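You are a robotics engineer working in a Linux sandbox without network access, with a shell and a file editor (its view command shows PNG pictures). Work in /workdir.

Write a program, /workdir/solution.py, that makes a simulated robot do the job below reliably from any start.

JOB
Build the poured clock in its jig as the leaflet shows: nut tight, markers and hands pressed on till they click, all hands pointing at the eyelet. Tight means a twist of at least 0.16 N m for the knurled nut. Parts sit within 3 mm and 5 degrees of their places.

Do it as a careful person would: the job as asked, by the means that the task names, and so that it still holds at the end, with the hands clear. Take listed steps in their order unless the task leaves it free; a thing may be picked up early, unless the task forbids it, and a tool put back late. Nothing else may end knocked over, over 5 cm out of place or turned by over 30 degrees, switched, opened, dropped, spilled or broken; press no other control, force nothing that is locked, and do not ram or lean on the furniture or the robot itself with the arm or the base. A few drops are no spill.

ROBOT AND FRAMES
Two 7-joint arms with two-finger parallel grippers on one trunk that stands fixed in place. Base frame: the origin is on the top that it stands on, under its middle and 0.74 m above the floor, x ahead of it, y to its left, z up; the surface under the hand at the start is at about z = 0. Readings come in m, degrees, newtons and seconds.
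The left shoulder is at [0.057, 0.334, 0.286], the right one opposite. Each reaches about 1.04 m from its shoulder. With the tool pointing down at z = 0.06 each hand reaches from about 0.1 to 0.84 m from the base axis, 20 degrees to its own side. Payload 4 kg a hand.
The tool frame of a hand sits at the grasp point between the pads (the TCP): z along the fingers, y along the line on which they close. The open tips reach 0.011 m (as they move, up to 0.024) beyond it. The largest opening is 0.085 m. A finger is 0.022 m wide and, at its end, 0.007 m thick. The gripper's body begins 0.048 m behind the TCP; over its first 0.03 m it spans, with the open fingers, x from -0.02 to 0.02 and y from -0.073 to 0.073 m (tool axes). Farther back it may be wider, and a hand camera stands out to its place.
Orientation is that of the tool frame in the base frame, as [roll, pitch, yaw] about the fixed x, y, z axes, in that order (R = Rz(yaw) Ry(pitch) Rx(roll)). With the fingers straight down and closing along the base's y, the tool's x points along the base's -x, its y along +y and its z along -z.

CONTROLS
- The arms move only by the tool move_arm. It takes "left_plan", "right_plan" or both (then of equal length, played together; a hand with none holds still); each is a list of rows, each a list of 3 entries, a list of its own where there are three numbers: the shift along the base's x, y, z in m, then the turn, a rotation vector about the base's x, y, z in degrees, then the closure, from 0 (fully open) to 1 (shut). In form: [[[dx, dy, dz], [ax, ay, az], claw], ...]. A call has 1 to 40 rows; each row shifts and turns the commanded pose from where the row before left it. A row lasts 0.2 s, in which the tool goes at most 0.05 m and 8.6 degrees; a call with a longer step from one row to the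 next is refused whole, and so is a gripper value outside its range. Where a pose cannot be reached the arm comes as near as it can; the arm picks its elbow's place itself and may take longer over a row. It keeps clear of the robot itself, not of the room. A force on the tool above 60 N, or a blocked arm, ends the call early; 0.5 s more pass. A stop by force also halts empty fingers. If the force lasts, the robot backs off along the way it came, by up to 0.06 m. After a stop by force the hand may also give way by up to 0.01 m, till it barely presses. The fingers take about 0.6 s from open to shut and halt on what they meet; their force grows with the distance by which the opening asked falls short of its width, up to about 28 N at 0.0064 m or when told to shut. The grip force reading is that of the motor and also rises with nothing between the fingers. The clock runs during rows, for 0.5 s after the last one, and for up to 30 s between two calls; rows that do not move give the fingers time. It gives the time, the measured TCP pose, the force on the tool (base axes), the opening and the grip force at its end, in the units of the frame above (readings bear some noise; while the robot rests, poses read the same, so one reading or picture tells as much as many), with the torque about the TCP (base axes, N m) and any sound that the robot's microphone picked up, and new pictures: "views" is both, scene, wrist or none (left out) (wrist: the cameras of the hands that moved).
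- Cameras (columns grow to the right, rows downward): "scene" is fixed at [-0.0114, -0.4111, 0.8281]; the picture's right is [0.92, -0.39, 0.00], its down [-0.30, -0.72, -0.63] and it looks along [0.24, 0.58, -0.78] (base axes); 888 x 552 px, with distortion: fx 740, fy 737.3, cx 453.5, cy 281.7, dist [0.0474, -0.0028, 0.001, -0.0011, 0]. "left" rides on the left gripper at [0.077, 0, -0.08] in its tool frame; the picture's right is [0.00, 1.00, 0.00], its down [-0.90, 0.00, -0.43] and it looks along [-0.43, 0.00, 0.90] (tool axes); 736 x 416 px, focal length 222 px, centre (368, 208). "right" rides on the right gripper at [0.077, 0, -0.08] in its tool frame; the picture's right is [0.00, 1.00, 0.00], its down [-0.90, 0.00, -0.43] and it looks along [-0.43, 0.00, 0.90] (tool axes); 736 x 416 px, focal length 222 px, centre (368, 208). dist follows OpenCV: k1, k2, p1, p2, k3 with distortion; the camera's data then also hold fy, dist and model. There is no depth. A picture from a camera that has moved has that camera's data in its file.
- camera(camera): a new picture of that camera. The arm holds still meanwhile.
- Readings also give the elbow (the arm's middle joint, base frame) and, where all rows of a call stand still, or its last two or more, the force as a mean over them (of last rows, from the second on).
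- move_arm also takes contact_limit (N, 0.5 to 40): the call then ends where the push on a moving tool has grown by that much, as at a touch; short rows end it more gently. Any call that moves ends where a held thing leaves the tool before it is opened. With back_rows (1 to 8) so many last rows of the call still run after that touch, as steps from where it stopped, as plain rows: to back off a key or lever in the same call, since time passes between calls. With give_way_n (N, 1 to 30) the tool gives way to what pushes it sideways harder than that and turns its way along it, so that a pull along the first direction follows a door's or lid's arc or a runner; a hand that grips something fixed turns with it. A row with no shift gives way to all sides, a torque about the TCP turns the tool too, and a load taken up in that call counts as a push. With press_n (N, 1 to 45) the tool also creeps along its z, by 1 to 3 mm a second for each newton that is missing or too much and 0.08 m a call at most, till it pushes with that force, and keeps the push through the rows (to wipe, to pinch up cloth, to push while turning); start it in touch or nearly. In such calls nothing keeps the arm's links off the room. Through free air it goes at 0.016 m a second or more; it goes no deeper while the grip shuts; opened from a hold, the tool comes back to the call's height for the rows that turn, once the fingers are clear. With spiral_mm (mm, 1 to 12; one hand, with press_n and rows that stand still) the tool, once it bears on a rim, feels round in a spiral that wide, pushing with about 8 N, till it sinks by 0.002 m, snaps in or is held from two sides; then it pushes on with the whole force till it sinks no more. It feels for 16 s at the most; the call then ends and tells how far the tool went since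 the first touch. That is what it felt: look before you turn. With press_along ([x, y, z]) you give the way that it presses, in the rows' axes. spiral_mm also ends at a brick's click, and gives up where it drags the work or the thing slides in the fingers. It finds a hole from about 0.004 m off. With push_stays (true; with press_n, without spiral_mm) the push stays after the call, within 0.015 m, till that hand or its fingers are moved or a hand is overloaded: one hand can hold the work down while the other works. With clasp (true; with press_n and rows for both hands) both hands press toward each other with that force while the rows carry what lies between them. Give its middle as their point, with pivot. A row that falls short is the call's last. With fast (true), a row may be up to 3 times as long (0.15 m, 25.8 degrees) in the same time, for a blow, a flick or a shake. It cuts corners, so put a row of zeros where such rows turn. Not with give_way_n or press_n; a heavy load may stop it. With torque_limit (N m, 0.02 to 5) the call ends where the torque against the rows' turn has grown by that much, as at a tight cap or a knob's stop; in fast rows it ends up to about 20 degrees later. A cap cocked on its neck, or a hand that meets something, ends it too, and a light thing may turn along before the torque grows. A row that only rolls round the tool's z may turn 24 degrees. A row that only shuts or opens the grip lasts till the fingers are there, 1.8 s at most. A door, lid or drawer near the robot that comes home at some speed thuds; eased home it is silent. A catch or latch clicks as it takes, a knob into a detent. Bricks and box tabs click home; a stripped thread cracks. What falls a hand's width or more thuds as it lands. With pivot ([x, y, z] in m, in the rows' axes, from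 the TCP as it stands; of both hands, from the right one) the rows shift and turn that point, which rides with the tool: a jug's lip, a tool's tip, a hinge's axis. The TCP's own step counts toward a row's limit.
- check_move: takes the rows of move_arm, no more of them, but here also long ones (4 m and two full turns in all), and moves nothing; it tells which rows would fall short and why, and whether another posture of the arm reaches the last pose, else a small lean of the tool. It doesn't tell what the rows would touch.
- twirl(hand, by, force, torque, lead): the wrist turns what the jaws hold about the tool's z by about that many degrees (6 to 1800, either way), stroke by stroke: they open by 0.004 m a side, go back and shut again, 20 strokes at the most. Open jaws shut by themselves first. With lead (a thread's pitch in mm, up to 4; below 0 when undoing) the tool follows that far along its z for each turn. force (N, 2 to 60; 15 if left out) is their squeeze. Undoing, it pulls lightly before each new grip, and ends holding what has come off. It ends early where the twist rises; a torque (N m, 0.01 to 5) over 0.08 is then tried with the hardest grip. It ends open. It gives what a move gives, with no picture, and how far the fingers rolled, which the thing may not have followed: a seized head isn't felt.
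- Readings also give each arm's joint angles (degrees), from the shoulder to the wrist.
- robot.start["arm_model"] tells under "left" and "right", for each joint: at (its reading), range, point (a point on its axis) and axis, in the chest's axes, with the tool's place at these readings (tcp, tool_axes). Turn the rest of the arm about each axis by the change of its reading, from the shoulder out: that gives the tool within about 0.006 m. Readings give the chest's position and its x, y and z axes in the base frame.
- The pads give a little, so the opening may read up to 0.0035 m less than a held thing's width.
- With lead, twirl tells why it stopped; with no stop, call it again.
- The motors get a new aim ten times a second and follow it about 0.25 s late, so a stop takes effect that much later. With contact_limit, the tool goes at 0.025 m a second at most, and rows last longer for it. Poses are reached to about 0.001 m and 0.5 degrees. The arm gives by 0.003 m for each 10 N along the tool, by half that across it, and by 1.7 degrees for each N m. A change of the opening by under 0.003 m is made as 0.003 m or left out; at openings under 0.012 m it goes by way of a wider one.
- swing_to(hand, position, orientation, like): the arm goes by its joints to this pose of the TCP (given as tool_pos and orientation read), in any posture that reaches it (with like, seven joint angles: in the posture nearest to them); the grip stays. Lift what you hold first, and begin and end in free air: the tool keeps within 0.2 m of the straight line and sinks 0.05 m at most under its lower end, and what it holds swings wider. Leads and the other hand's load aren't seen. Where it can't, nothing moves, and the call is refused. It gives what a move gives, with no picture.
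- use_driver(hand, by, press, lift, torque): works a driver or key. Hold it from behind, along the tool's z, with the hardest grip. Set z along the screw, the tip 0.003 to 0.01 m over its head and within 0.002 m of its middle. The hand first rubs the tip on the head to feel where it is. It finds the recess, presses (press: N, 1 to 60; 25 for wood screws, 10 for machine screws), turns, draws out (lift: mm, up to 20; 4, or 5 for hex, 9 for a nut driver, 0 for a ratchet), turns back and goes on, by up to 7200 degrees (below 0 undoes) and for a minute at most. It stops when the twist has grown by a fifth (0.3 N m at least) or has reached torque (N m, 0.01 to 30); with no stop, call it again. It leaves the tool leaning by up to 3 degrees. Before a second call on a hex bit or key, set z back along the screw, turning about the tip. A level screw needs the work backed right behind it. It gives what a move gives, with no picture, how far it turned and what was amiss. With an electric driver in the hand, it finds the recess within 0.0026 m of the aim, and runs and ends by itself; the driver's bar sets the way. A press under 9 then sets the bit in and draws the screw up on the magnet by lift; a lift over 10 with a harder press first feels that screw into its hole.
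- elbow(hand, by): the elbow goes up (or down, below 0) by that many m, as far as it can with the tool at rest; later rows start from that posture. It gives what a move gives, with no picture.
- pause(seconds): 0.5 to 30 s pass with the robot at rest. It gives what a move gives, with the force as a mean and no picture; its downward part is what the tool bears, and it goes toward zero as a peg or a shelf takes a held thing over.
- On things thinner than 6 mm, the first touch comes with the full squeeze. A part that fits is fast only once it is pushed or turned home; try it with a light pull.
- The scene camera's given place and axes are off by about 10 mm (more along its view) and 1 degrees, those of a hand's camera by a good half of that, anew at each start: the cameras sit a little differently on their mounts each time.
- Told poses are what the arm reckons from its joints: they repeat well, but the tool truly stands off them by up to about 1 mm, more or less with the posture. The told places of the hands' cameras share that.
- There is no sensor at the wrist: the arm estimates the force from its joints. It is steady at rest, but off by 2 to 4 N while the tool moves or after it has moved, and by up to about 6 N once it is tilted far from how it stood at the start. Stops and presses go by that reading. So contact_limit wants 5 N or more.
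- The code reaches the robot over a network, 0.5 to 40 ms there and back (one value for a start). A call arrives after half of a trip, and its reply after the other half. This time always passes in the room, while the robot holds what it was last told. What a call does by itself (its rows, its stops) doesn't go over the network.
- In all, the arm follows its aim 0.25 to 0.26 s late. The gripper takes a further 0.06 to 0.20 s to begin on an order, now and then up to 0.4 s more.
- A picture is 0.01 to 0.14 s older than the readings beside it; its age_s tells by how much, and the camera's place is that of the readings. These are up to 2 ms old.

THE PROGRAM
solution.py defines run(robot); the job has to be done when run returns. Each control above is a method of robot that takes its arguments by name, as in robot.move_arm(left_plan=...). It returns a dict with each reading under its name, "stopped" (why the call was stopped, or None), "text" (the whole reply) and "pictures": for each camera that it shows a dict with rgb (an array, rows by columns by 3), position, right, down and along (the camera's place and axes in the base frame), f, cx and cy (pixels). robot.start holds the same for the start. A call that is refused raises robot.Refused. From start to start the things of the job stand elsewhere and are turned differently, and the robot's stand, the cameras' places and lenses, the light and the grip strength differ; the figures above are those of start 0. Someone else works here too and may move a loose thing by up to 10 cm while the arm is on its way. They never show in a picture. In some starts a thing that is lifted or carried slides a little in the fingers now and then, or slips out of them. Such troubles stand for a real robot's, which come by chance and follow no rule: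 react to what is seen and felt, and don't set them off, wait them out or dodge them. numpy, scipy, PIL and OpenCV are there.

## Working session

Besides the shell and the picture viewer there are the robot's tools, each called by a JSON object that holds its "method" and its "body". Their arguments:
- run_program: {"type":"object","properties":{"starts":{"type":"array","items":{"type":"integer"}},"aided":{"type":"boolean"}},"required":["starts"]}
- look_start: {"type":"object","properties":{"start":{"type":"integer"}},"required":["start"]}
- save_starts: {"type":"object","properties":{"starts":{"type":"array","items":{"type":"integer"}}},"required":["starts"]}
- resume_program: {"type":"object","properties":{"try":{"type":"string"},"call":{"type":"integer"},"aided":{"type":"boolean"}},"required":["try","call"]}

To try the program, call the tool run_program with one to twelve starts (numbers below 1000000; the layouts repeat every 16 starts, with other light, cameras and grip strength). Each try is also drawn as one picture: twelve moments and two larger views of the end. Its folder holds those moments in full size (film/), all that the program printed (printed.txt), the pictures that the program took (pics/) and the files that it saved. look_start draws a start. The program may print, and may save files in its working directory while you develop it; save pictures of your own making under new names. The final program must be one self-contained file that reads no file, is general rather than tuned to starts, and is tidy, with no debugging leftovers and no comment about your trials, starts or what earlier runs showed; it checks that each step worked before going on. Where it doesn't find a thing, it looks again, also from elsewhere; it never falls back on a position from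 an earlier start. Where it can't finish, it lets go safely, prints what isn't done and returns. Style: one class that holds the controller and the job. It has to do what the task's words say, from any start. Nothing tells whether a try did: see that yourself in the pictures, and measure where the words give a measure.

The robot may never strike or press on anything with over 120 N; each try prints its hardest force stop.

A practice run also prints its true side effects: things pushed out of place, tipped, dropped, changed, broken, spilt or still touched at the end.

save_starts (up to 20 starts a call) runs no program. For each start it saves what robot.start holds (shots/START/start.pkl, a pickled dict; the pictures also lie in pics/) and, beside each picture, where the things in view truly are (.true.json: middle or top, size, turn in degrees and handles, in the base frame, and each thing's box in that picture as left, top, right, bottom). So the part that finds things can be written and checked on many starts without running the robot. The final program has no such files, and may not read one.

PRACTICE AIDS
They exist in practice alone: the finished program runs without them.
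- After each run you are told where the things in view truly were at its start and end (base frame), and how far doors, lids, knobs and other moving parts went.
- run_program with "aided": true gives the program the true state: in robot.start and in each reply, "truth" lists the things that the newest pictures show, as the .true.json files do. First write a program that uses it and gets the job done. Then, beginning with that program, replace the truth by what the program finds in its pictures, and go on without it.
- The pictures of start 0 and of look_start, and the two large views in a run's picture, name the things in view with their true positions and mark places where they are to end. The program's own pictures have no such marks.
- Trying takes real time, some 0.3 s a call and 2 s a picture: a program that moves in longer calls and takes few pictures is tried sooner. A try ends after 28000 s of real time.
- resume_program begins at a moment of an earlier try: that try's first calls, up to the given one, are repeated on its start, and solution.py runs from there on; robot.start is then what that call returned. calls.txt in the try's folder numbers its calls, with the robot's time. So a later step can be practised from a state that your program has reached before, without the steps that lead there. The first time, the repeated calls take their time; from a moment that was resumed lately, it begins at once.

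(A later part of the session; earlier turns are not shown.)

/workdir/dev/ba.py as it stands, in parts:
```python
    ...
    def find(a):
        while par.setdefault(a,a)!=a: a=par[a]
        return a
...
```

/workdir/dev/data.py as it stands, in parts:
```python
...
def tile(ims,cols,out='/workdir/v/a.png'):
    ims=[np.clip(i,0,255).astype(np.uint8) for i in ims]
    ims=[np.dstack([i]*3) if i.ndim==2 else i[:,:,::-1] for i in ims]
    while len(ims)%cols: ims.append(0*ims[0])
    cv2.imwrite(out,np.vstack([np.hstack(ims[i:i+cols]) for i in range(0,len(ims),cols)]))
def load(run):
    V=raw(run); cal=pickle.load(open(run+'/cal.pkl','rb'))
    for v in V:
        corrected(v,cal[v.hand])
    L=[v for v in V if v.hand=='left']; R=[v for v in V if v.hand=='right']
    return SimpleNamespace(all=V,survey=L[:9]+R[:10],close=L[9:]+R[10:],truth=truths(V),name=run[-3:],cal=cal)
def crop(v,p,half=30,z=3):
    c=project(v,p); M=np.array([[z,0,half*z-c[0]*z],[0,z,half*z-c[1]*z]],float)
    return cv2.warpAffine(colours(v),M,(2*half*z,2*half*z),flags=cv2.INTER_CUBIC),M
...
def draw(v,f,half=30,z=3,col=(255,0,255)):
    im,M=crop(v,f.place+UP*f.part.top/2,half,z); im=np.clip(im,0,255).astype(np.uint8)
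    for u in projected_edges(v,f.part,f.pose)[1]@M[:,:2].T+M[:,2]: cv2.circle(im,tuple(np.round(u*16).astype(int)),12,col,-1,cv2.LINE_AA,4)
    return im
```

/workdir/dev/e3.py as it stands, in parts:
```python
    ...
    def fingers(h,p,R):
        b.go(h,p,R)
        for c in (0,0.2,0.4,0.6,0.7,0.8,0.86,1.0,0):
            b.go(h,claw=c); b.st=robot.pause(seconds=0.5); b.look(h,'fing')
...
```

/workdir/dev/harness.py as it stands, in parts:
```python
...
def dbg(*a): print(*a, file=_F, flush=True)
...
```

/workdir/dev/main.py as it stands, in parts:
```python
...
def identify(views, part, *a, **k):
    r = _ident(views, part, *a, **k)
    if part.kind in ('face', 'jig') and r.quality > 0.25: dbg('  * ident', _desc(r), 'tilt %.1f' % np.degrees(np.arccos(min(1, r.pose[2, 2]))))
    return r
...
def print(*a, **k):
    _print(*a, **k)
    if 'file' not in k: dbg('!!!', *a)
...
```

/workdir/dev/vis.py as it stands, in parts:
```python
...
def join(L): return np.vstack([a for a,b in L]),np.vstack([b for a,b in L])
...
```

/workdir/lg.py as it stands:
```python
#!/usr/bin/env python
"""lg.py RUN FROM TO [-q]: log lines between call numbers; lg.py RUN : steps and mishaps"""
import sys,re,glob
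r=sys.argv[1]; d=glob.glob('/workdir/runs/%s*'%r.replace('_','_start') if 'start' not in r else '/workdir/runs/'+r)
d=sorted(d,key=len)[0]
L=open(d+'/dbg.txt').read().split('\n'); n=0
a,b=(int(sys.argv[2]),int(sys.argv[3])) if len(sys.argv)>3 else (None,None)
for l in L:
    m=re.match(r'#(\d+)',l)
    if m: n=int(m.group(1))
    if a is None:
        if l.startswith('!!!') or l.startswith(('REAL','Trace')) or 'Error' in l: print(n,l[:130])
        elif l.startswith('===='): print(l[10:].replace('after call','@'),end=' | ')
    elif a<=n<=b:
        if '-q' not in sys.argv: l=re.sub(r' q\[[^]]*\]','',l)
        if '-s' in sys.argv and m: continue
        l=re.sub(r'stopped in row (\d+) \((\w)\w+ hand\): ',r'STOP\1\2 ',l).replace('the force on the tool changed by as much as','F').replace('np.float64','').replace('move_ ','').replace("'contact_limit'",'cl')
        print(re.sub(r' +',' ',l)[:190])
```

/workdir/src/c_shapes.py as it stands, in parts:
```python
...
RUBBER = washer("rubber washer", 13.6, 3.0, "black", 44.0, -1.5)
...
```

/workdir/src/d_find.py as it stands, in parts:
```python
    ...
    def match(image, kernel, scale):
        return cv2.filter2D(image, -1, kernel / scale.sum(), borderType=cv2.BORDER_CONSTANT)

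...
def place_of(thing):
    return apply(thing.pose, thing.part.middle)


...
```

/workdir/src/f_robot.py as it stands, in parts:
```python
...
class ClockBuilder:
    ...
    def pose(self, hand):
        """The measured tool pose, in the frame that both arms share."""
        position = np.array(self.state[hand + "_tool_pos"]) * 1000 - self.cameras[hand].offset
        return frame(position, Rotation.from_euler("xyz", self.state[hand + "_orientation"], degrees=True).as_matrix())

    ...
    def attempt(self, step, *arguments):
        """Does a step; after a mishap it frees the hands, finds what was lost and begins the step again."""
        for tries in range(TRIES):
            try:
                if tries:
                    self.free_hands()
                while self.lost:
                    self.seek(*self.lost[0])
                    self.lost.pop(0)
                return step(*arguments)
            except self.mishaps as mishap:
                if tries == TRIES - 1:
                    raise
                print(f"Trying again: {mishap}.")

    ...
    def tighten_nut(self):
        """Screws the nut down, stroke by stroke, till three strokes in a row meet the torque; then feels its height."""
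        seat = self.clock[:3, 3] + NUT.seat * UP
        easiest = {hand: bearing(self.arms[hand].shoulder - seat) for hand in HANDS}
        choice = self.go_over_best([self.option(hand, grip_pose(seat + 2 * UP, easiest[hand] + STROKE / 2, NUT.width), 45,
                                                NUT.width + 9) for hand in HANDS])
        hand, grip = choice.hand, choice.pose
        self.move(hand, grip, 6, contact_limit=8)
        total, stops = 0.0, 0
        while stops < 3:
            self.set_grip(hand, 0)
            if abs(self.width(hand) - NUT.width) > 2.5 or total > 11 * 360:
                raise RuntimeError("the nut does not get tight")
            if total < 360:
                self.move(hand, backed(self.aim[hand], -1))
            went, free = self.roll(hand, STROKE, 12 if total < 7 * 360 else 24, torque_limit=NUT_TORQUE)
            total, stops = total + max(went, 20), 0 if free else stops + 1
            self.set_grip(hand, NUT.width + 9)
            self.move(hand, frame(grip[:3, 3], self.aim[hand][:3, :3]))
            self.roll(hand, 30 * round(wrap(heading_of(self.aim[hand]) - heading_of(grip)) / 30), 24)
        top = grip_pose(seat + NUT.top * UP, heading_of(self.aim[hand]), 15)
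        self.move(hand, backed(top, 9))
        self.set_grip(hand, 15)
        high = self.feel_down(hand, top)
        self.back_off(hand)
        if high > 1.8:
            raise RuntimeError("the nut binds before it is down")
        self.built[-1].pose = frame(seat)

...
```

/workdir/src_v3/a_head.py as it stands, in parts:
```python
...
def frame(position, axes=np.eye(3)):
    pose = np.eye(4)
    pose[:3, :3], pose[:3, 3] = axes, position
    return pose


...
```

```bash
cd /workdir; for r in 34 35 36 37 38 40 41 43; do echo "== $r"; ./lg.py 029_$r | tr '\n' ' ' | sed 's/[0-9]* marker [0-9]* @ [0-9]* t=[0-9]* | //g; s/Trying again: //g' | cut -c1-700; echo; done; ./lg.py 029_36 0 200 -s | grep -v stock | cut -c1-200 | head -70
```

```text
== 34
0 finding the kit @ 0 t=0 | 1 clearing round the jig @ 96 t=109 | 105 !!! the small marker left the fingers. 2 movement @ 118 t=164 | 3 rubber washer @ 133 t=185 | 4 face @ 151 t=205 | 5 steel washer @ 171 t=228 | 6 nut @ 191 t=251 | 7 tightening the nut @ 206 t=268 | 20 hour hand @ 557 t=721 | 21 minute hand @ 576 t=743 | 22 second hand @ 604 t=771 | 620 !!! The clock is built. 622 REAL 1095 s, cpu 71 s, 85 pics, 269 MB 

== 35
0 finding the kit @ 0 t=0 | 1 clearing round the jig @ 99 t=116 | 2 movement @ 99 t=116 | 3 rubber washer @ 114 t=164 | 4 face @ 141 t=192 | 5 steel washer @ 163 t=221 | 6 nut @ 182 t=247 | 7 tightening the nut @ 199 t=269 | 361 !!! the fingers missed the large marker. 573 !!! the fingers did not get down beside the large marker. 667 !!! the fingers did not get down beside the large marker. 761 !!! the fingers did not get down beside the large marker. 1043 !!! the fingers did not get down beside the large marker. 1137 !!! the fingers did not get down beside the large marker. 1231 !!! the fingers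 did not get down beside the large marker. 1325 !!! Gave up: the fingers did not get down beside t

== 36
0 finding the kit @ 0 t=0 | 1 clearing round the jig @ 95 t=114 | 2 movement @ 108 t=161 | 162 !!! the movement does not go on. 3 rubber washer @ 187 t=251 | 202 !!! the rubber washer does not sit right. 210 !!! the fingers missed the rubber washer. 287 !!! a rubber washer was not found. 349 !!! a rubber washer was not found. 411 !!! a rubber washer was not found. 473 !!! a rubber washer was not found. 535 !!! a rubber washer was not found. 597 !!! Gave up: a rubber washer was not found. Not done: rubber washer, face, steel washer, nut, tightening the nut, marker 12, marke 600 REAL 801 s, cpu 86 s, 156 pics, 271 MB 

== 37
0 finding the kit @ 0 t=0 | 1 clearing round the jig @ 95 t=117 | 2 movement @ 121 t=180 | 3 rubber washer @ 136 t=197 | 4 face @ 151 t=214 | 5 steel washer @ 172 t=243 | 6 nut @ 192 t=271 | 7 tightening the nut @ 209 t=294 | 475 !!! the fingers missed the small marker. 20 hour hand @ 534 t=745 | 21 minute hand @ 565 t=776 | 22 second hand @ 581 t=793 | 597 !!! The clock is built. 599 REAL 1032 s, cpu 68 s, 83 pics, 267 MB 

== 38
0 finding the kit @ 0 t=0 | 1 clearing round the jig @ 95 t=118 | 2 movement @ 95 t=118 | 3 rubber washer @ 110 t=162 | 4 face @ 148 t=205 | 5 steel washer @ 170 t=235 | 6 nut @ 193 t=261 | 7 tightening the nut @ 208 t=278 | 273 !!! the nut binds before it is down. 509 !!! the fingers missed the small marker. 20 hour hand @ 747 t=1018 | 21 minute hand @ 769 t=1043 | 22 second hand @ 788 t=1063 | 804 !!! The clock is built. 806 REAL 1246 s, cpu 79 s, 96 pics, 269 MB 

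== 40
0 finding the kit @ 0 t=0 | 1 clearing round the jig @ 95 t=117 | 2 movement @ 95 t=117 | 3 rubber washer @ 110 t=164 | 4 face @ 125 t=181 | 5 steel washer @ 145 t=206 | 6 nut @ 162 t=227 | 7 tightening the nut @ 177 t=244 | 20 hour hand @ 574 t=850 | 21 minute hand @ 590 t=870 | 22 second hand @ 609 t=890 | 625 !!! The clock is built. 627 REAL 1183 s, cpu 84 s, 92 pics, 267 MB 

== 41
0 finding the kit @ 0 t=0 | 1 clearing round the jig @ 96 t=110 | 2 movement @ 96 t=110 | 3 rubber washer @ 111 t=155 | 4 face @ 138 t=182 | 5 steel washer @ 160 t=211 | 6 nut @ 179 t=236 | 7 tightening the nut @ 194 t=253 | 20 hour hand @ 537 t=716 | 21 minute hand @ 553 t=735 | 22 second hand @ 569 t=752 | 588 !!! The clock is built. 590 REAL 1011 s, cpu 51 s, 75 pics, 271 MB 

== 43
0 finding the kit @ 0 t=0 | 1 clearing round the jig @ 95 t=116 | 2 movement @ 108 t=162 | 3 rubber washer @ 129 t=186 | 4 face @ 144 t=203 | 5 steel washer @ 164 t=227 | 6 nut @ 187 t=253 | 7 tightening the nut @ 204 t=276 | 20 hour hand @ 522 t=726 | 21 minute hand @ 547 t=751 | 22 second hand @ 569 t=774 | 585 !!! The clock is built. 587 REAL 1017 s, cpu 54 s, 77 pics, 269 MB 

==== step 0 finding the kit after call 0 t=0
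 * over left [330. 480. 260.] h-60 lean0 cost0.2
 * ident jig [315.1 52.1 0. ] ax[-0. -0. 1.] yaw-0.5 q0.47 tilt 0.0
 * over right [315.1 52.1 150. ] h-244 lean0 cost0.1
 * over right [315.1 52.1 150. ] h-164 lean0 cost0.3
 * over right [315.1 52.1 150. ] h-84 lean0 cost0.6
 * over right [315.1 52.1 150. ] h-4 lean0 cost0.5
 * ident jig [315.3 50.7 1.4] ax[-0. -0. 1.] yaw0.0 q0.90 tilt 0.0
 * over right [315.3 50.7 52.1] h0 lean0 cost0.2
 * short 2.1 () False
 * gauge right [ 0. 0. -0.5] [-6.4 0.1 7.2]
 * over right [ 380. -480. 260.] h60 lean0 cost0.2
 * over left [315.3 50.7 150. ] h-108 lean0 cost0.1
 * over left [315.3 50.7 150. ] h-188 lean0 cost0.3
 * over left [315.3 50.7 150. ] h-268 lean0 cost0.5
 * over left [315.3 50.7 150. ] h12 lean0 cost0.5
 * ident jig [314. 50.5 1.4] ax[-0. -0. 1.] yaw-0.0 q0.87 tilt 0.0
 * over left [315.3 50.7 52.1] h0 lean0 cost0.3
 * short 2.4 () False
 * gauge left [-1.3 -0.2 -0.2] [-0.9 -0.7 6.9]
 * ident face [331. 230.7 45. ] ax[-0. 0. 1.] yaw6.6 q0.58 tilt 0.0
 * jig jig [315.3 50.7 0. ] ax[-0. -0. 1.] yaw0.0 q0.47 leaflet 541 {'left': (array([-1.3, -0.2, -0.2]), array([-0.9, -0.7, 6.9])), 'right': (array([ 0. , 0. , -0.5]), array([-6.4, 0.1, 7.2]
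==== step 1 clearing round the jig after call 95 t=114
 * over left pass [283.1 -47.3 34. ] h90 lean0 cost1.8
 * confirm small marker [283.1 -41.3 5. ] ax[-0. -0. -1.] yaw-179.7 q0.44 -> (array([ 0.1, -0.2, 0. ]), (0.67)) TRUE [283. -42. 8.] tilt180 yaw-109.0
 * picked small marker pass w4.9 force 32.7
 * over left [400. -86.1 33.5] h90 lean0 cost-3.1
==== step 2 movement after call 108 t=161
 * over left mount [362.9 389.5 27.6] h-238 lean0 cost0.5
 * confirm movement [362.9 389.5 -0. ] ax[-0. -0. 1.] yaw31.8 q0.60 -> (array([-0.1, -0.2, -0. ]), (0.56)) TRUE [362. 389. 27.] tilt0 yaw-57.0
 * picked movement mount w56.0 force 35.4
 * over left [315.2 50.8 54.9] h-180 lean0 cost0.3
 * held movement d [ 1.8 -0. 0. ] dyaw -0.2 q0.31 at [316.7 51.3 76.9] TRUE [315. 52. 92.] tilt1 yaw0.0
 * lineup shift [-1.6 -0.7] meas-aim [-0.3 0.3 -0.7]
 * short 4.4 () False
 * short 4.7 () False
 * short 5.0 () False
 * short 4.7 () False
 * short 4.9 () False
 * short 4.8 () False
 * short 4.8 () False
 * short 4.6 () False
 * short 4.6 () False
 * short 5.1 () False
 * short 4.5 () False
 * short 4.7 () False
 * short 4.2 () False
 * short 4.7 () False
 * short 4.5 () False
!!! Trying again: the movement does not go on.
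 * over left [158.2 100. 26.9] h-177 lean0 cost1.5
 * over left [330. 480. 260.] h-180 lean0 cost0.0
 * over right mount [160. 100. 27.6] h3 lean0 cost1.2
 * confirm movement [160. 100. 0.] ax[-0. -0. 1.] yaw92.6 q0.00 -> (array([-2. , 0.3, -0. ]), (0.51)) TRUE [158. 100. 27.] tilt0 yaw2.0
 * picked movement mount w56.0 force 35.8
 * over right [315.2 50.7 55.2] h-0 lean0 cost0.2
 * held movement d [ 0. 0. -0.] dyaw -0.3 q0.31 at [315.6 51. 77.8] TRUE [315. 51. 97.] tilt0 yaw0.0
 * lineup shift [-0.3 -0.1] meas-aim [ 0.1 0.2 -0.1]
 * short 0.4 () False
 * seated movement [315.5 51.1 28. ] ax[-0. -0. 1.] yaw91.0 q0.49 TRUE [315. 51. 55.] tilt0 yaw0.0
==== step 3 rubber washer after call 187 t=251
 * over right mount [474.8 -74.1 38.1] h-4 lean0 cost0.3
 * confirm rubber washer [474.8 -74.1 16. ] ax[-0. 0. 1.] yaw-0.0 q0.58 -> (array([-0.4, -0.5, 0. ]), (0.68)) TRUE [475. -75. 18.] tilt0 yaw-94.0
 * picked rubber washer mount w26.7 force 17.2
 * over right [315.1 50.6 65.4] h-4 lean0 cost22.7
 * held rubber washer d [ 0.4 0. -0. ] dyaw 0.0 q0.38 at [315.2 51.1 96.2] TRUE [316. 51. 96.] tilt2 yaw-94.0
 * lineup shift [ 0.3 -0. ] meas-aim [ 0.3 0.3 -0.2]
 * short 2.7 () False
```

```bash
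cd /workdir && ./lg.py 029_36 108 124 | cut -c1-170; echo ...; ./lg.py 029_36 194 225 | cut -c1-170; cat > /tmp/t.py <<'E'
exec(open('/workdir/dev/data.py').read())
D=load('/workdir/runs/029_start36')
ims=[]
for n,part,pos in ((202,RUBBER,(315.3,50.7,44)),(205,RUBBER,(315.3,50.7,44))):
    v=min(D.all,key=lambda v:abs(v.n-n)); print(v.n)
    s=identify([v],part,[frame(pos)],2.5); print(part.name,place_of(s),round(s.quality,2),round(s.fit,2))
    s.place=s.pose[:3,3]; ims.append(draw(v,s,60,3)); ims.append(crop(v,s.place,60,3)[0])
v=min(D.all,key=lambda v:abs(v.n-118)); print(v.n)
ims+= [crop(v,np.array([315,50,70]),180,1)[0]]*2
tile(ims,2)
E
python /tmp/t.py
```

```text
#108 t161 l [399.2 -85.7 95.6] [180 0 -90] w13.9 F[-1.9 1. 1.6] 
==== step 2 movement after call 108 t=161
#110 t165 l [361. 388.5 87.4] [-180 0 -58] w76.3 F[-1. -1.7 0.7] 
 * over left mount [362.9 389.5 27.6] h-238 lean0 cost0.5
#111 cam l
 * confirm movement [362.9 389.5 -0. ] ax[-0. -0. 1.] yaw31.8 q0.60 -> (array([-0.1, -0.2, -0. ]), (0.56)) TRUE [362. 389. 27.] tilt0 yaw-57.0
#112 t166 l [361. 389.2 49.3] [180 0 -58] w76.3 F[-0.1 -0.3 0.7] 
#113 t168 l [361.4 389.1 26.7] [180 0 -58] w76.3 F[-1.1 1.5 0.2] {cl: 6} 
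#114 t170 l [361.5 389.1 27. ] [180 0 -58] w56.0 F[-1. 1.3 0.4] 
#115 t171 l [361.6 389. 88.1] [180 0 -58] w56.0 F[-0.5 0. 0.6] 
 * picked movement mount w56.0 force 35.4
#117 t175 l [313.6 51.3 95.6] [180 0 0] w56.0 F[-1.3 -0.4 1.9] 
 * over left [315.2 50.8 54.9] h-180 lean0 cost0.3
#118 cam l
 * held movement d [ 1.8 -0. 0. ] dyaw -0.2 q0.31 at [316.7 51.3 76.9] TRUE [315. 52. 92.] tilt1 yaw0.0
 * lineup shift [-1.6 -0.7] meas-aim [-0.3 0.3 -0.7]
#119 t176 l [312.8 50.3 64.3] [180 0 0] w56.0 F[-0.1 0.2 3. ] 
#120 t177 l [313.1 50.2 59.1] [180 0 0] w56.0 F[-0.5 0.9 3.2] {cl: 6.0} ['STOP5l F was asked; the commanded pose now li']
 * short 4.4 () False
#121 t178 l [313.1 50.4 59.9] [180 0 0] w56.0 F[1.5 0.4 1. ] 
#122 t179 l [313.4 50.5 60.9] [180 0 0] w56.0 F[2.2 0.2 1.3] 
#123 t180 l [313.2 50.4 59.4] [-180 0 0] w56.0 F[2.2 0.1 2.8] {cl: 6.0} ['STOP4l F was asked; the commanded pose now li']
 * short 4.7 () False
#124 t181 l [313.2 50.4 59.6] [-180 0 0] w56.0 F[ 2.5 -0.4 0.6] 
...
#194 t259 r [474.4 -75. 98.2] [180 0 176] w26.7 F[ 0. -1.5 -0.5] 
 * picked rubber washer mount w26.7 force 17.2
#196 t261 r [315.3 51. 115.6] [180 0 176] w26.7 F[-2.2 -0.3 -0.9] 
 * over right [315.1 50.6 65.4] h-4 lean0 cost22.7
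#197 cam r
 * held rubber washer d [ 0.4 0. -0. ] dyaw 0.0 q0.38 at [315.2 51.1 96.2] TRUE [316. 51. 96.] tilt2 yaw-94.0
 * lineup shift [ 0.3 -0. ] meas-aim [ 0.3 0.3 -0.2]
#198 t262 r [314.8 50.5 106.7] [180 0 176] w26.7 F[-2.4 -1.5 -0.9] 
#199 t266 r [314.7 50.7 67.6] [180 0 176] w26.7 F[-2.1 -2.1 1. ] {cl: 6.0} ['STOP18r F was asked; the commanded pose now ']
 * short 2.7 () False
#200 t268 r [314.7 50.7 67.5] [180 0 176] w36.5 F[-2.2 -1.8 0.3] 
#201 t269 r [315.4 50.4 128.3] [180 0 176] w36.5 F[-2. -1. -0.3] 
#202 cam r
!!! Trying again: the rubber washer does not sit right.
#203 t270 r [315.2 50.1 177.3] [180 0 176] w36.5 F[-1.9 -1.4 -1.7] 
#205 t272 r [314. 50.7 130.1] [-180 0 156] w36.5 F[-1. -0.9 -0.4] 
 * over right mount [314.6 50.8 70.6] h-24 lean0 cost0.1
#206 cam r
 * confirm rubber washer [314.6 50.8 46.7] ax[0. 0. 1.] yaw0.0 q0.00 -> (array([-0.8, 0.8, -0. ]), (0.37)) TRUE [315. 50. 46.] tilt0 yaw-93.0
#207 t273 r [313.3 52. 92. ] [-180 0 156] w36.5 F[-2.5 -1. -0.3] 
#208 t274 r [313.3 51.4 69.4] [-180 0 157] w36.5 F[-1.8 -3.1 0.5] {cl: 6} 
#209 t275 r [313.6 51.8 70.7] [-180 0 156] w23.2 F[-0.8 -2.3 2.7] 
#210 t276 r [313.5 51.5 69.5] [-180 0 156] w35.1 F[-1.6 -2. 0.3] 
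!!! Trying again: the fingers missed the rubber washer.
#211 t278 r [313.4 51.9 120. ] [-180 0 157] w35.1 F[-1.8 -2.9 -2.6] 
#213 t280 r [313.7 52.2 129.8] [180 0 96] w35.1 F[-2.1 -0.3 0. ] 
 * over right mount [313.8 51.6 70.6] h-84 lean0 cost0.2
#214 cam r
 * confirm rubber washer [313.8 51.6 46.7] ax[0. 0. 1.] yaw0.0 q0.00 -> None TRUE [315. 50. 46.] tilt0 yaw-93.0
#216 t284 r [313.8 51.5 139.8] [180 0 176] w85.3 F[-1. -1.8 -0.7] 
 * over right [313.8 51.6 140. ] h-4 lean0 cost0.4
#217 cam r
#219 t287 r [313.9 51.5 139.9] [-180 0 96] w85.3 F[-0.5 -0.7 -0.8] 
 * over right [313.8 51.6 140. ] h-84 lean0 cost0.0
#220 cam r
#222 t290 r [313.8 51.1 140.3] [-180 0 16] w85.3 F[-1.3 -1.4 -1.1] 
 * over right [313.8 51.6 140. ] h-164 lean0 cost0.3
#223 cam r
#225 t293 r [313.6 51.2 139.7] [180 0 -64] w85.3 F[-2.3 -0.1 0.1] 
 * over right [313.8 51.6 140. ] h-244 lean0 cost0.6
202
rubber washer [314.79  51.4   44.  ] 0.34 0.34
206
rubber washer [314.69  51.37  44.  ] 0.38 0.38
118
```

View /workdir/v/a.png

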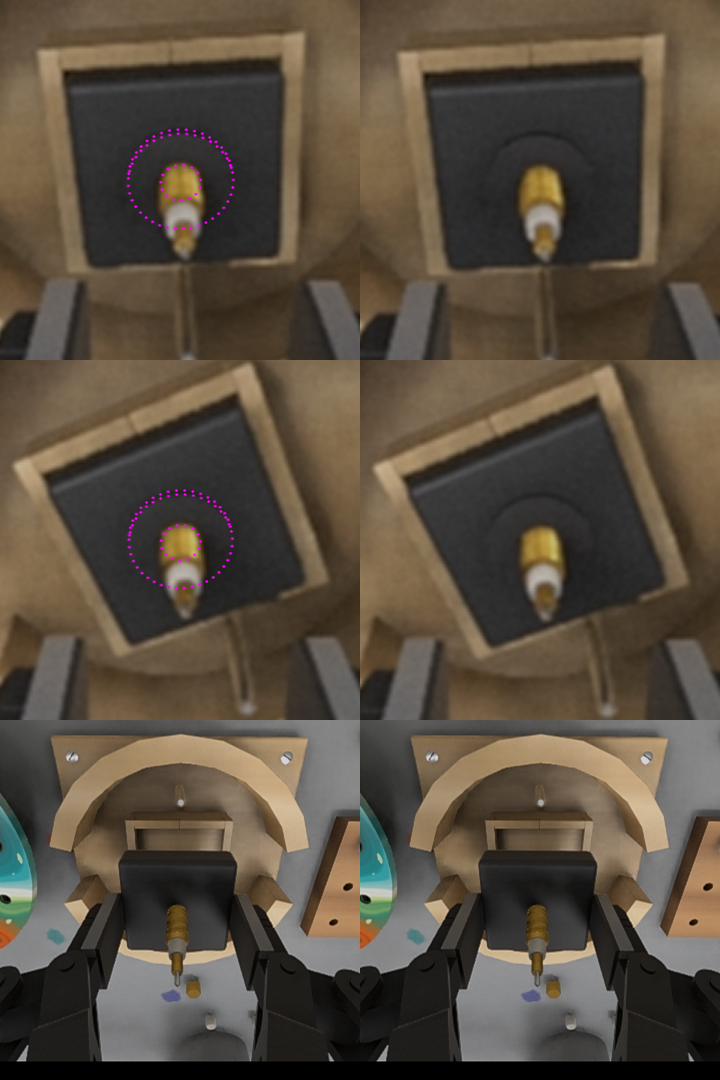

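```bash
cd /workdir && ./lg.py 029_35 340 420 -s | cut -c1-170 | head -50; ./lg.py 029_35 352 362 | cut -c1-170;  ./lg.py 029_35 420 680 -s | cut -c1-170 | grep -v "over.*\(140\.\|260\.\)" | head -30
```

```text
 * over left mount [ 280.4 -268. 40.7] h-195 lean0 cost0.0
 * confirm large marker [ 280.4 -268. 19. ] ax[ 0. -0. 1.] yaw-0.0 q0.60 -> (array([ 0.3, -0.6, -0. ]), (0.65)) TRUE [ 280. -269. 16.] tilt0 yaw-90.0
 * picked large marker mount w15.7 force 36.0
 * over left [240. -49. 79.2] h-195 lean0 cost0.0
 * held large marker d [-0.2 0. 0. ] dyaw -0.0 q0.46 at [240.1 -48.5 79.7] TRUE [240. -49. 80.] tilt0 yaw-90.0
 * lineup shift [ 1.1 -1.1] meas-aim [-0. 0.3 0.1]
 * short 0.9 () False
 * push left 18 True base [ 0.5 -0.1 -0.4]
==== step 11 marker 9 after call 354 t=497
 * over left move [ 140.1 -291.5 32.1] h30 lean35 cost6.1
 * confirm large marker [ 133.3 -295.5 10. ] ax[-0. 0. 1.] yaw-0.1 q0.61 -> (array([-2. , -0.5, -0. ]), (0.62)) TRUE [ 133. -296. 8.] tilt0 yaw93.0
!!! Trying again: the fingers missed the large marker.
 * over left move [ 131.2 -288.1 32.1] h90 lean35 cost7.3
 * confirm large marker [ 131.2 -296. 10. ] ax[-0. 0. 1.] yaw-0.3 q0.61 -> None TRUE [ 62. -363. 8.] tilt90 yaw134.0
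 * over left [ 95.4 -224.1 114.7] h-244 lean35 cost3.3
 * over left [ 175.6 -229. 114.7] h56 lean35 cost2.6
#352 t495 l [242.4 -50.7 78.7] [-180 0 -15] w15.7 F[-0.2 0.1 2.2] 
 * push left 18 True base [ 0.5 -0.1 -0.4]
#353 t496 l [242.4 -50.8 77.8] [-180 0 -15] w24.5 F[0.6 0.5 0.4] 
#354 t497 l [243.1 -51. 138.6] [-180 0 -15] w24.5 F[ 0.3 -0.6 -0.6] 
==== step 11 marker 9 after call 354 t=497
#356 t502 l [ 170.8 -274.2 80.6] [ 180 -35 -150] w24.5 F[ 0. -0.9 -1.7] 
 * over left move [ 140.1 -291.5 32.1] h30 lean35 cost6.1
#357 cam l
 * confirm large marker [ 133.3 -295.5 10. ] ax[-0. 0. 1.] yaw-0.1 q0.61 -> (array([-2. , -0.5, -0. ]), (0.62)) TRUE [ 133. -296. 8.] tilt0 yaw93.0
#358 t503 l [ 149.6 -285.5 50. ] [-180 -35 -150] w24.5 F[-0.3 -0.7 -1. ] 
#359 t505 l [ 138.5 -292. 31.9] [-180 -35 -150] w24.5 F[ 0. -0.6 -1.5] {cl: 6} 
#360 t506 l [ 138.8 -291.9 31.9] [-180 -35 -150] w0.0 F[-0.2 -0.6 -1.5] 
#361 t507 l [ 138.7 -291.9 31.9] [-180 -35 -150] w22.7 F[-0.2 -0.7 -1.5] 
!!! Trying again: the fingers missed the large marker.
#362 t508 l [ 164.3 -278.1 73.1] [-180 -35 -150] w22.7 F[-0.1 -1.4 -0.9] 
 * seek large marker [ 453.7 -526.6 17.7] ax[-0.9 -0.3 0. ] yaw-159.2 q0.34 TRUE [ 62. -363. 8.] tilt90 yaw134.0
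 * over right pass [ 469.6 -521.2 38. ] h-161 lean0 cost0.6
 * confirm large marker [ 453.7 -526.6 17.7] ax[-0.9 -0.3 0. ] yaw-159.2 q0.34 -> None TRUE [ 62. -363. 8.] tilt90 yaw134.0
 * seek large marker [ 454.6 -525.9 17.7] ax[-0.9 -0.3 0. ] yaw-158.2 q0.36 TRUE [ 62. -363. 8.] tilt90 yaw134.0
 * over right pass [ 470.5 -520.6 38. ] h-162 lean0 cost0.3
 * confirm large marker [ 454.6 -525.9 17.7] ax[-0.9 -0.3 0. ] yaw-158.2 q0.36 -> None TRUE [ 62. -363. 8.] tilt90 yaw134.0
!!! Trying again: the fingers did not get down beside the large marker.
 * over right pass [ 470.5 -520.6 38. ] h-162 lean0 cost4.0
 * confirm large marker [ 454.6 -525.9 17.7] ax[-0.9 -0.3 0. ] yaw-158.2 q0.36 -> None TRUE [ 62. -363. 8.] tilt90 yaw134.0
 * seek large marker [ 457.5 -527.8 17.7] ax[0.8 0.6 0. ] yaw40.7 q0.32 TRUE [ 315. -124. 55.] tilt0 yaw-89.0
 * over right pass [ 444.7 -538.6 38. ] h40 lean0 cost0.5
 * confirm large marker [ 457.5 -527.8 17.7] ax[0.8 0.6 0. ] yaw40.7 q0.32 -> None TRUE [ 315. -124. 55.] tilt0 yaw-89.0
!!! Trying again: the fingers did not get down beside the large marker.
 * over right pass [ 444.7 -538.6 38. ] h40 lean0 cost4.1
 * confirm large marker [ 457.5 -527.8 17.7] ax[0.8 0.6 0. ] yaw40.7 q0.32 -> None TRUE [ 315. -124. 55.] tilt0 yaw-89.0
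```

View /workdir/runs/029_start35/film.png

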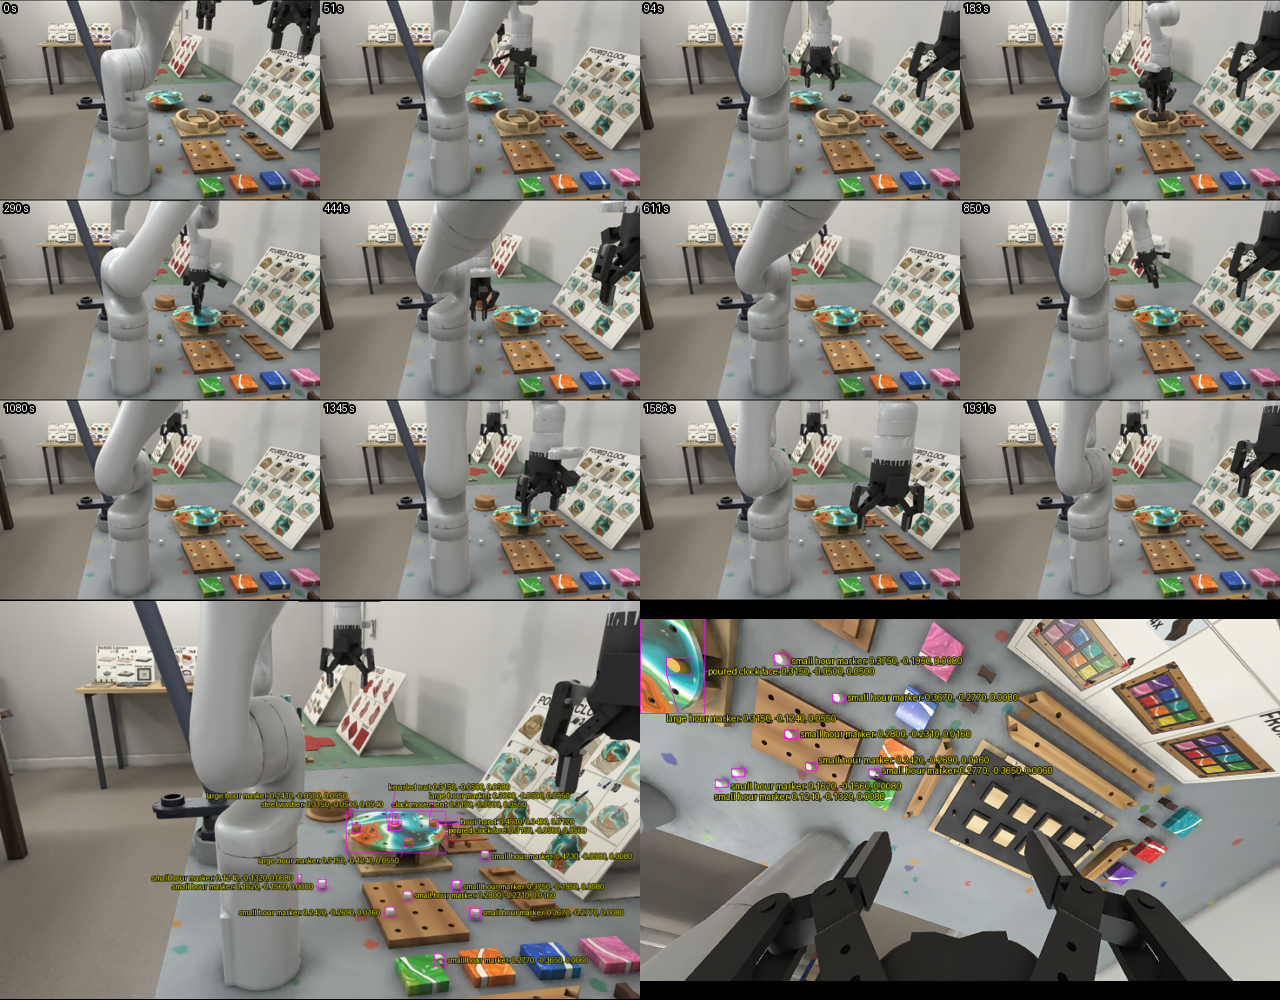

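```bash
cd /workdir && python - <<'E'
import glob,re,numpy as np
for d in sorted(glob.glob('runs/02[4-9]*')):
    try: L=open(d+'/dbg.txt').read().split('\n')
    except: continue
    for i,l in enumerate(L):
        if 'missed the' in l and 'marker' in l:
            prev=[x for x in L[:i] if '* confirm' in x][-1]; over=[x for x in L[:i] if '* over' in x][-1]
            nxt=[x for x in L[i:] if '* seek' in x or '* confirm' in x][:2]
            print(d[5:],re.sub(' +',' ',over[9:])); print('    before',re.sub(' +',' ',prev[prev.find('->'):])); 
            for x in nxt: print('    after',re.sub(' +',' ',x[4:]))
E
```

```text
024_start2 right pass [ 309.4 -101.4 35. ] h90 lean0 cost0.6
    before -> (array([-0.2, -0.3, 0. ]), np.float64(0.73)) TRUE [ 309. -101. 8.] tilt180 yaw-50.0
    after confirm small marker [ 309.2 -101.7 5. ] ax[-0. 0. -1.] yaw-179.8 q0.72 -> (array([ 3., -0., 0.]), np.float64(0.72)) TRUE [ 312. -101. 8.] tilt180 yaw-51.0
    after confirm movement [474.2 227.7 0. ] ax[-0. -0. 1.] yaw19.9 q0.67 -> (array([-0.3, -0.4, -0. ]), np.float64(0.68)) TRUE [474. 228. 27.] tilt0 yaw110.0
024_start2 left mount [317.1 0.1 69.3] h-157 lean0 cost0.0
    before -> (array([-0.3, 0.5, 0. ]), np.float64(0.77)) TRUE [315. 1. 46.] tilt0 yaw-67.0
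024_start4 left mount [316.5 47.6 69.4] h-244 lean0 cost0.0
    before -> (array([-0. , -0.1, 0. ]), np.float64(0.72)) TRUE [316. 50. 46.] tilt0 yaw-154.0
025_start0 right mount [144.7 0.4 31.8] h-45 lean0 cost0.3
    before -> (array([-1.1, 0.8, -0. ]), np.float64(0.7)) TRUE [145. 1. 8.] tilt0 yaw3.0
    after confirm small marker [143.5 1.1 10. ] ax[-0. 0. 1.] yaw-0.1 q0.58 -> None TRUE [119. -37. 6.] tilt90 yaw-31.0
    after seek small marker [119.7 -34.5 6. ] ax[0.5 0.9 0. ] yaw48.0 q0.65 TRUE [119. -37. 6.] tilt90 yaw-31.0
025_start1 left mount [ 16.7 -166.9 31.7] h15 lean0 cost0.0
    before -> (array([-0.6, -0.2, 0. ]), np.float64(0.6)) TRUE [ 17. -168. 8.] tilt0 yaw-137.0
    after confirm large marker [ 16.1 -167.1 10. ] ax[-0. 0. 1.] yaw-0.2 q0.63 -> None TRUE [ 50. -209. 7.] tilt43 yaw-138.0
    after seek large marker [ 50.5 -209.4 9. ] ax[-0.7 0.2 0.7] yaw159.7 q0.47 TRUE [ 50. -209. 7.] tilt43 yaw-138.0
025_start1 left mount [ 39.4 -205.3 27.9] h-200 lean45 cost1.5
    before -> (array([ 0.5, -0.7, 0. ]), np.float64(0.35)) TRUE [ 50. -209. 7.] tilt43 yaw-138.0
    after confirm large marker [ 51. -210.1 9. ] ax[-0.7 0.3 0.7] yaw159.2 q0.47 -> None TRUE [ 49. -211. 7.] tilt44 yaw-141.0
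    after seek large marker [ 48.5 -210.8 9. ] ax[-0.4 0.6 0.7] yaw120.2 q0.60 TRUE [ 49. -211. 7.] tilt44 yaw-141.0
025_start2 left pass [411.3 63.1 35.9] h-180 lean0 cost1.5
    before -> (array([ 0. , -0.1, 0. ]), np.float64(0.72)) TRUE [411. 64. 8.] tilt180 yaw-50.0
    after confirm small marker [411.4 63. 5. ] ax[-0. -0. -1.] yaw179.8 q0.78 -> (array([ 1. , -0.6, 0. ]), np.float64(0.71)) TRUE [412. 63. 8.] tilt180 yaw-66.0
    after seek small marker [325. 123.4 56. ] ax[-0. -0. -1.] yaw-179.6 q0.49 TRUE [ 373. -104. 8.] tilt0 yaw-59.0
025_start2 right pass [526.2 -54. 35.9] h0 lean0 cost12.7
    before -> (array([-0.1, 0.1, 0. ]), np.float64(0.79)) TRUE [532. -53. 8.] tilt180 yaw87.0
028_start26 right mount [188.9 -35.4 31.7] h-15 lean0 cost0.4
    before -> (array([0.2, 0.6, 0. ]), np.float64(0.64)) TRUE [189. -35. 8.] tilt0 yaw173.0
    after confirm large marker [189.1 -34.7 10. ] ax[0. 0. 1.] yaw-0.2 q0.62 -> None TRUE [197. 57. 8.] tilt90 yaw175.0
    after seek large marker [197.5 59.8 7.7] ax[0.1 1. 0. ] yaw80.4 q0.77 TRUE [197. 57. 8.] tilt90 yaw175.0
028_start27 left mount [ 133.2 -256.9 31.7] h-180 lean0 cost0.8
    before -> (array([ 0.9, -0.5, -0. ]), np.float64(0.56)) TRUE [ 127. -256. 8.] tilt0 yaw-7.0
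029_start35 left move [ 140.1 -291.5 32.1] h30 lean35 cost6.1
    before -> (array([-2. , -0.5, -0. ]), np.float64(0.62)) TRUE [ 133. -296. 8.] tilt0 yaw93.0
    after confirm large marker [ 131.2 -296. 10. ] ax[-0. 0. 1.] yaw-0.3 q0.61 -> None TRUE [ 62. -363. 8.] tilt90 yaw134.0
    after seek large marker [ 453.7 -526.6 17.7] ax[-0.9 -0.3 0. ] yaw-159.2 q0.34 TRUE [ 62. -363. 8.] tilt90 yaw134.0
029_start37 right pass [ 398.4 -301.4 27.7] h-182 lean8 cost4.6
    before -> (array([ 0.2, -0.4, -0. ]), np.float64(0.71)) TRUE [ 384. -299. 6.] tilt90 yaw-93.0
    after confirm small marker [ 381.9 -298.3 6. ] ax[-1. 0. -0.] yaw-2.9 q0.57 -> None TRUE [ 384. -307. 6.] tilt90 yaw-79.0
    after seek small marker [ 381.8 -307.4 6. ] ax[-1. -0.3 0. ] yaw-169.3 q0.59 TRUE [ 384. -307. 6.] tilt90 yaw-79.0
029_start38 left mount [ 201.4 -365.5 31.8] h-180 lean0 cost4.5
    before -> (array([ 0.5, 0.7, -0. ]), np.float64(0.6)) TRUE [ 195. -365. 8.] tilt0 yaw-88.0
    after confirm small marker [ 196. -364.7 10. ] ax[ 0. -0. 1.] yaw0.1 q0.52 -> None TRUE [ 210. -305. 6.] tilt90 yaw-14.0
    after seek small marker [ 208.4 -308.3 10. ] ax[ 0. -0. 1.] yaw-0.1 q0.46 TRUE [ 210. -305. 6.] tilt90 yaw-14.0
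```

```bash
cd /workdir && grep -n "^35[5-9]\|^36[01]" runs/029_start35/calls.txt | cut -c1-200; cat > solution.py <<'E'
import numpy as np
def show(robot):
    r=robot.camera(camera='left')
    T=[t for t in r['truth'] if 'large' in t['name'] and t['centre'][1]<-0.2]
    print([(np.round(np.array(t['centre'])*1000).tolist(),t['tilt']) for t in T])
def run(robot):
    show(robot)
    d=np.array([138.5-170.8,-292+274.2,31.9-80.6])/1000
    for k in range(8):
        r=robot.move_arm(left_plan=[[(d/8).tolist(),[0,0,0],1-24/85]])
        print(k,np.round(np.array(r['left_tool_pos'])*1000),r['time'],end=' '); show(robot)
    r=robot.move_arm(left_plan=[[[0,0,0],[0,0,0],1]]); print(r['left_grip_width'],end=' '); show(robot)
E
```

```text
355:355 496.9 s check_move
356:356 501.8 s move_arm
357:357 501.9 s camera
358:358 503.2 s move_arm
359:359 504.9 s move_arm
360:360 505.8 s move_arm
361:361 506.9 s move_arm
```

{"method": "resume_program", "body": {"try": "029_start35", "call": 357, "aided": true}}

```text
start 35: the program ran to its end; ended at 509 s after 19 calls; force stops 0; side effects: none; picture: runs/030_start35/film.png
truly, at the start (base frame, m): clock movement middle [0.445, 0.237, 0.027], turned -35.0 degrees; poured clock face middle [0.232, 0.176, 0.048], turned -63.0 degrees; rubber washer middle [0.468, -0.167, 0.018], turned -88.0 degrees; steel washer middle [0.469, -0.219, 0.017], turned -88.0 degrees; large hour marker middle [0.161, -0.116, 0.008], turned 178.0 degrees; small hour marker middle [0.28, -0.231, 0.016], turned -90.0 degrees; small hour marker middle [0.473, -0.098, 0.008], turned 170.0 degrees; large hour marker middle [0.133, -0.296, 0.008], turned 93.0 degrees; small hour marker middle [0.375, -0.195, 0.008], turned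 -123.0 degrees; small hour marker middle [0.162, -0.156, 0.008], turned -151.0 degrees; large hour marker middle [0.28, -0.269, 0.016], turned -90.0 degrees; small hour marker middle [0.277, -0.365, 0.006], turned 180.0 degrees; small hour marker middle [0.124, -0.132, 0.008], turned -101.0 degrees; large hour marker middle [0.318, -0.231, 0.016], turned -90.0 degrees; small hour marker middle [0.242, -0.269, 0.016], turned -90.0 degrees; small hour marker middle [0.367, -0.277, 0.008], turned 87.0 degrees
truly, at the end (base frame, m): poured clock face middle [0.315, -0.05, 0.05], turned -90.0 degrees; large hour marker middle [0.389, -0.05, 0.055], turned -102.0 degrees; small hour marker middle [0.28, -0.231, 0.016], turned -90.0 degrees; small hour marker middle [0.473, -0.098, 0.008], turned 170.0 degrees; small hour marker middle [0.375, -0.195, 0.008], turned -123.0 degrees; small hour marker middle [0.277, -0.365, 0.006], turned 180.0 degrees; small hour marker middle [0.124, -0.132, 0.008], turned -101.0 degrees; large hour marker middle [0.315, -0.124, 0.055], turned -89.0 degrees; small hour marker middle [0.242, -0.269, 0.016], turned -90.0 degrees; small hour marker middle [0.367, -0.277, 0.008], turned 87.0 degrees; knurled nut middle [0.315, -0.05, 0.058], turned -114.0 degrees; hour hand middle [0.451, 0.04, 0.017], turned -91.0 degrees; minute hand middle [0.459, -0.006, 0.017], turned -91.0 degrees; second hand middle [0.462, -0.052, 0.018], turned -91.0 degrees; green mini canvas middle [0.245, -0.388, 0.008], turned -89.0 degrees; marker block middle [0.28, -0.25, 0.007], turned -90.0 degrees
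[([133.0, -296.0, 8.0], 0)]
0 [ 166. -277.   75.] 502.6 [([133.0, -296.0, 8.0], 0)]
1 [ 163. -279.   68.] 503.4 [([129.0, -299.0, 8.0], 0)]
2 [ 158. -281.   62.] 504.1 [([62.0, -363.0, 8.0], 90)]
3 [ 154. -282.   56.] 504.9 [([62.0, -363.0, 8.0], 90)]
4 [ 150. -286.   50.] 505.6 [([62.0, -363.0, 8.0], 90)]
5 [ 146. -288.   44.] 506.4 [([62.0, -363.0, 8.0], 90)]
6 [ 143. -290.   38.] 507.2 [([62.0, -363.0, 8.0], 90)]
7 [ 139. -292.   32.] 507.9 [([62.0, -363.0, 8.0], 90)]
0.0 [([62.0, -363.0, 8.0], 90)]
```

```bash
cd /workdir
cat > st.py <<'E'
#!/usr/bin/env python
"""st.py RUNPREFIX: statistics of a batch"""
import glob,re,sys
for d in sorted(glob.glob('/workdir/runs/%s*'%sys.argv[1])):
    try: T=open(d+'/dbg.txt').read()
    except: continue
    L=T.split('\n'); out=[];prev=None;n=0;ev=[]
    for l in L:
        m=re.match(r'#(\d+)',l)
        if m: n=int(m.group(1))
        if '-> None' in l: ev.append('%d None:%s'%(n,l.split()[2]))
        if l.startswith('!!!') and 'built' not in l: ev.append('%d %s'%(n,l[4:70].replace('Trying again: ','').upper()))
        if '* push' in l and ' 18 ' not in l: ev.append('%d top%s'%(n,l.split()[3]+l.split()[4][0]))
        if 'swing ' in l: ev.append('%d swing'%n)
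        if 'WRAPERR' in l or 'Error' in l: ev.append('%d ERR'%n)
        if 'stopped' in l and 'limit' not in l: ev.append('%d STOP'%n)
        m=re.match(r'#(\d+) t\d+ move_ (\w) \[\s*([-\d.]+)\s+([-\d.]+)\s+([-\d.]+)\s*\] \[\s*(-?\d+)\s+(-?\d+)\s+(-?\d+)\] w([\d.]+)',l)
        if not m: continue
        yaw=int(m.group(8))
        if 'torque_limit' in l: out.append('%dS'%((prev-yaw)%360) if 'stopped' in l else '.')
        prev=yaw
    shorts=sum(1 for a,b in zip([l for l in L if l.startswith('  *')],[l for l in L if l.startswith('  *')][1:]) if 'short' in a and 'short' in b)
    print(d.split('/')[-1],'BUILT' if 'is built' in T else 'FAILED','nut',''.join(out),'retries',shorts,'|',' | '.join(ev)[:int(sys.argv[2]) if len(sys.argv)>2 else 500])
E
chmod +x st.py; ./st.py 029
```

```text
029_start34 BUILT nut ..............58S16S7S retries 19 | 105 STOP | 105 THE SMALL MARKER LEFT THE FINGERS. | 374 None:small
029_start35 FAILED nut ...13S..84S76S........33S23S8S retries 4 | 12 swing | 361 THE FINGERS MISSED THE LARGE MARKER. | 365 None:large | 395 swing | 483 None:large | 571 None:large | 573 THE FINGERS DID NOT GET DOWN BESIDE THE LARGE MARKER | 577 None:large | 665 None:large | 667 THE FINGERS DID NOT GET DOWN BESIDE THE LARGE MARKER | 671 None:large | 759 None:large | 761 THE FINGERS DID NOT GET DOWN BESIDE THE LARGE MARKER | 765 None:large | 865 None:large | 953 None:large | 1041 None:large | 1043 THE FINGERS DID NOT GET DOWN BESIDE THE LARGE MARKER | 1047 None
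029_start36 FAILED nut  retries 14 | 162 THE MOVEMENT DOES NOT GO ON. | 202 THE RUBBER WASHER DOES NOT SIT RIGHT. | 210 THE FINGERS MISSED THE RUBBER WASHER. | 214 None:rubber | 287 A RUBBER WASHER WAS NOT FOUND. | 349 A RUBBER WASHER WAS NOT FOUND. | 411 A RUBBER WASHER WAS NOT FOUND. | 473 A RUBBER WASHER WAS NOT FOUND. | 535 A RUBBER WASHER WAS NOT FOUND. | 597 GAVE UP: A RUBBER WASHER WAS NOT FOUND. NOT DONE: RUBBER WASHER, F
029_start37 BUILT nut ............59S.150S5S5S retries 6 | 475 THE FINGERS MISSED THE SMALL MARKER. | 479 None:small
029_start38 BUILT nut .91S..43S...70S101S69S.....148S5S6S retries 19 | 273 THE NUT BINDS BEFORE IT IS DOWN. | 405 top22T | 422 None:large | 455 top22T | 477 top22T | 501 top22T | 509 THE FINGERS MISSED THE SMALL MARKER. | 513 None:small | 528 None:small | 598 top22T | 639 top22T
029_start40 BUILT nut ......24S......94S.115S16S19S retries 1 | 329 top22T | 364 None:large | 507 None:small | 535 None:small
029_start41 BUILT nut 39S.....10S.75S....35S150S..83S13S5S retries 7 | 342 top22T | 394 top22T
029_start43 BUILT nut ..............51S11S6S retries 9 | 
```

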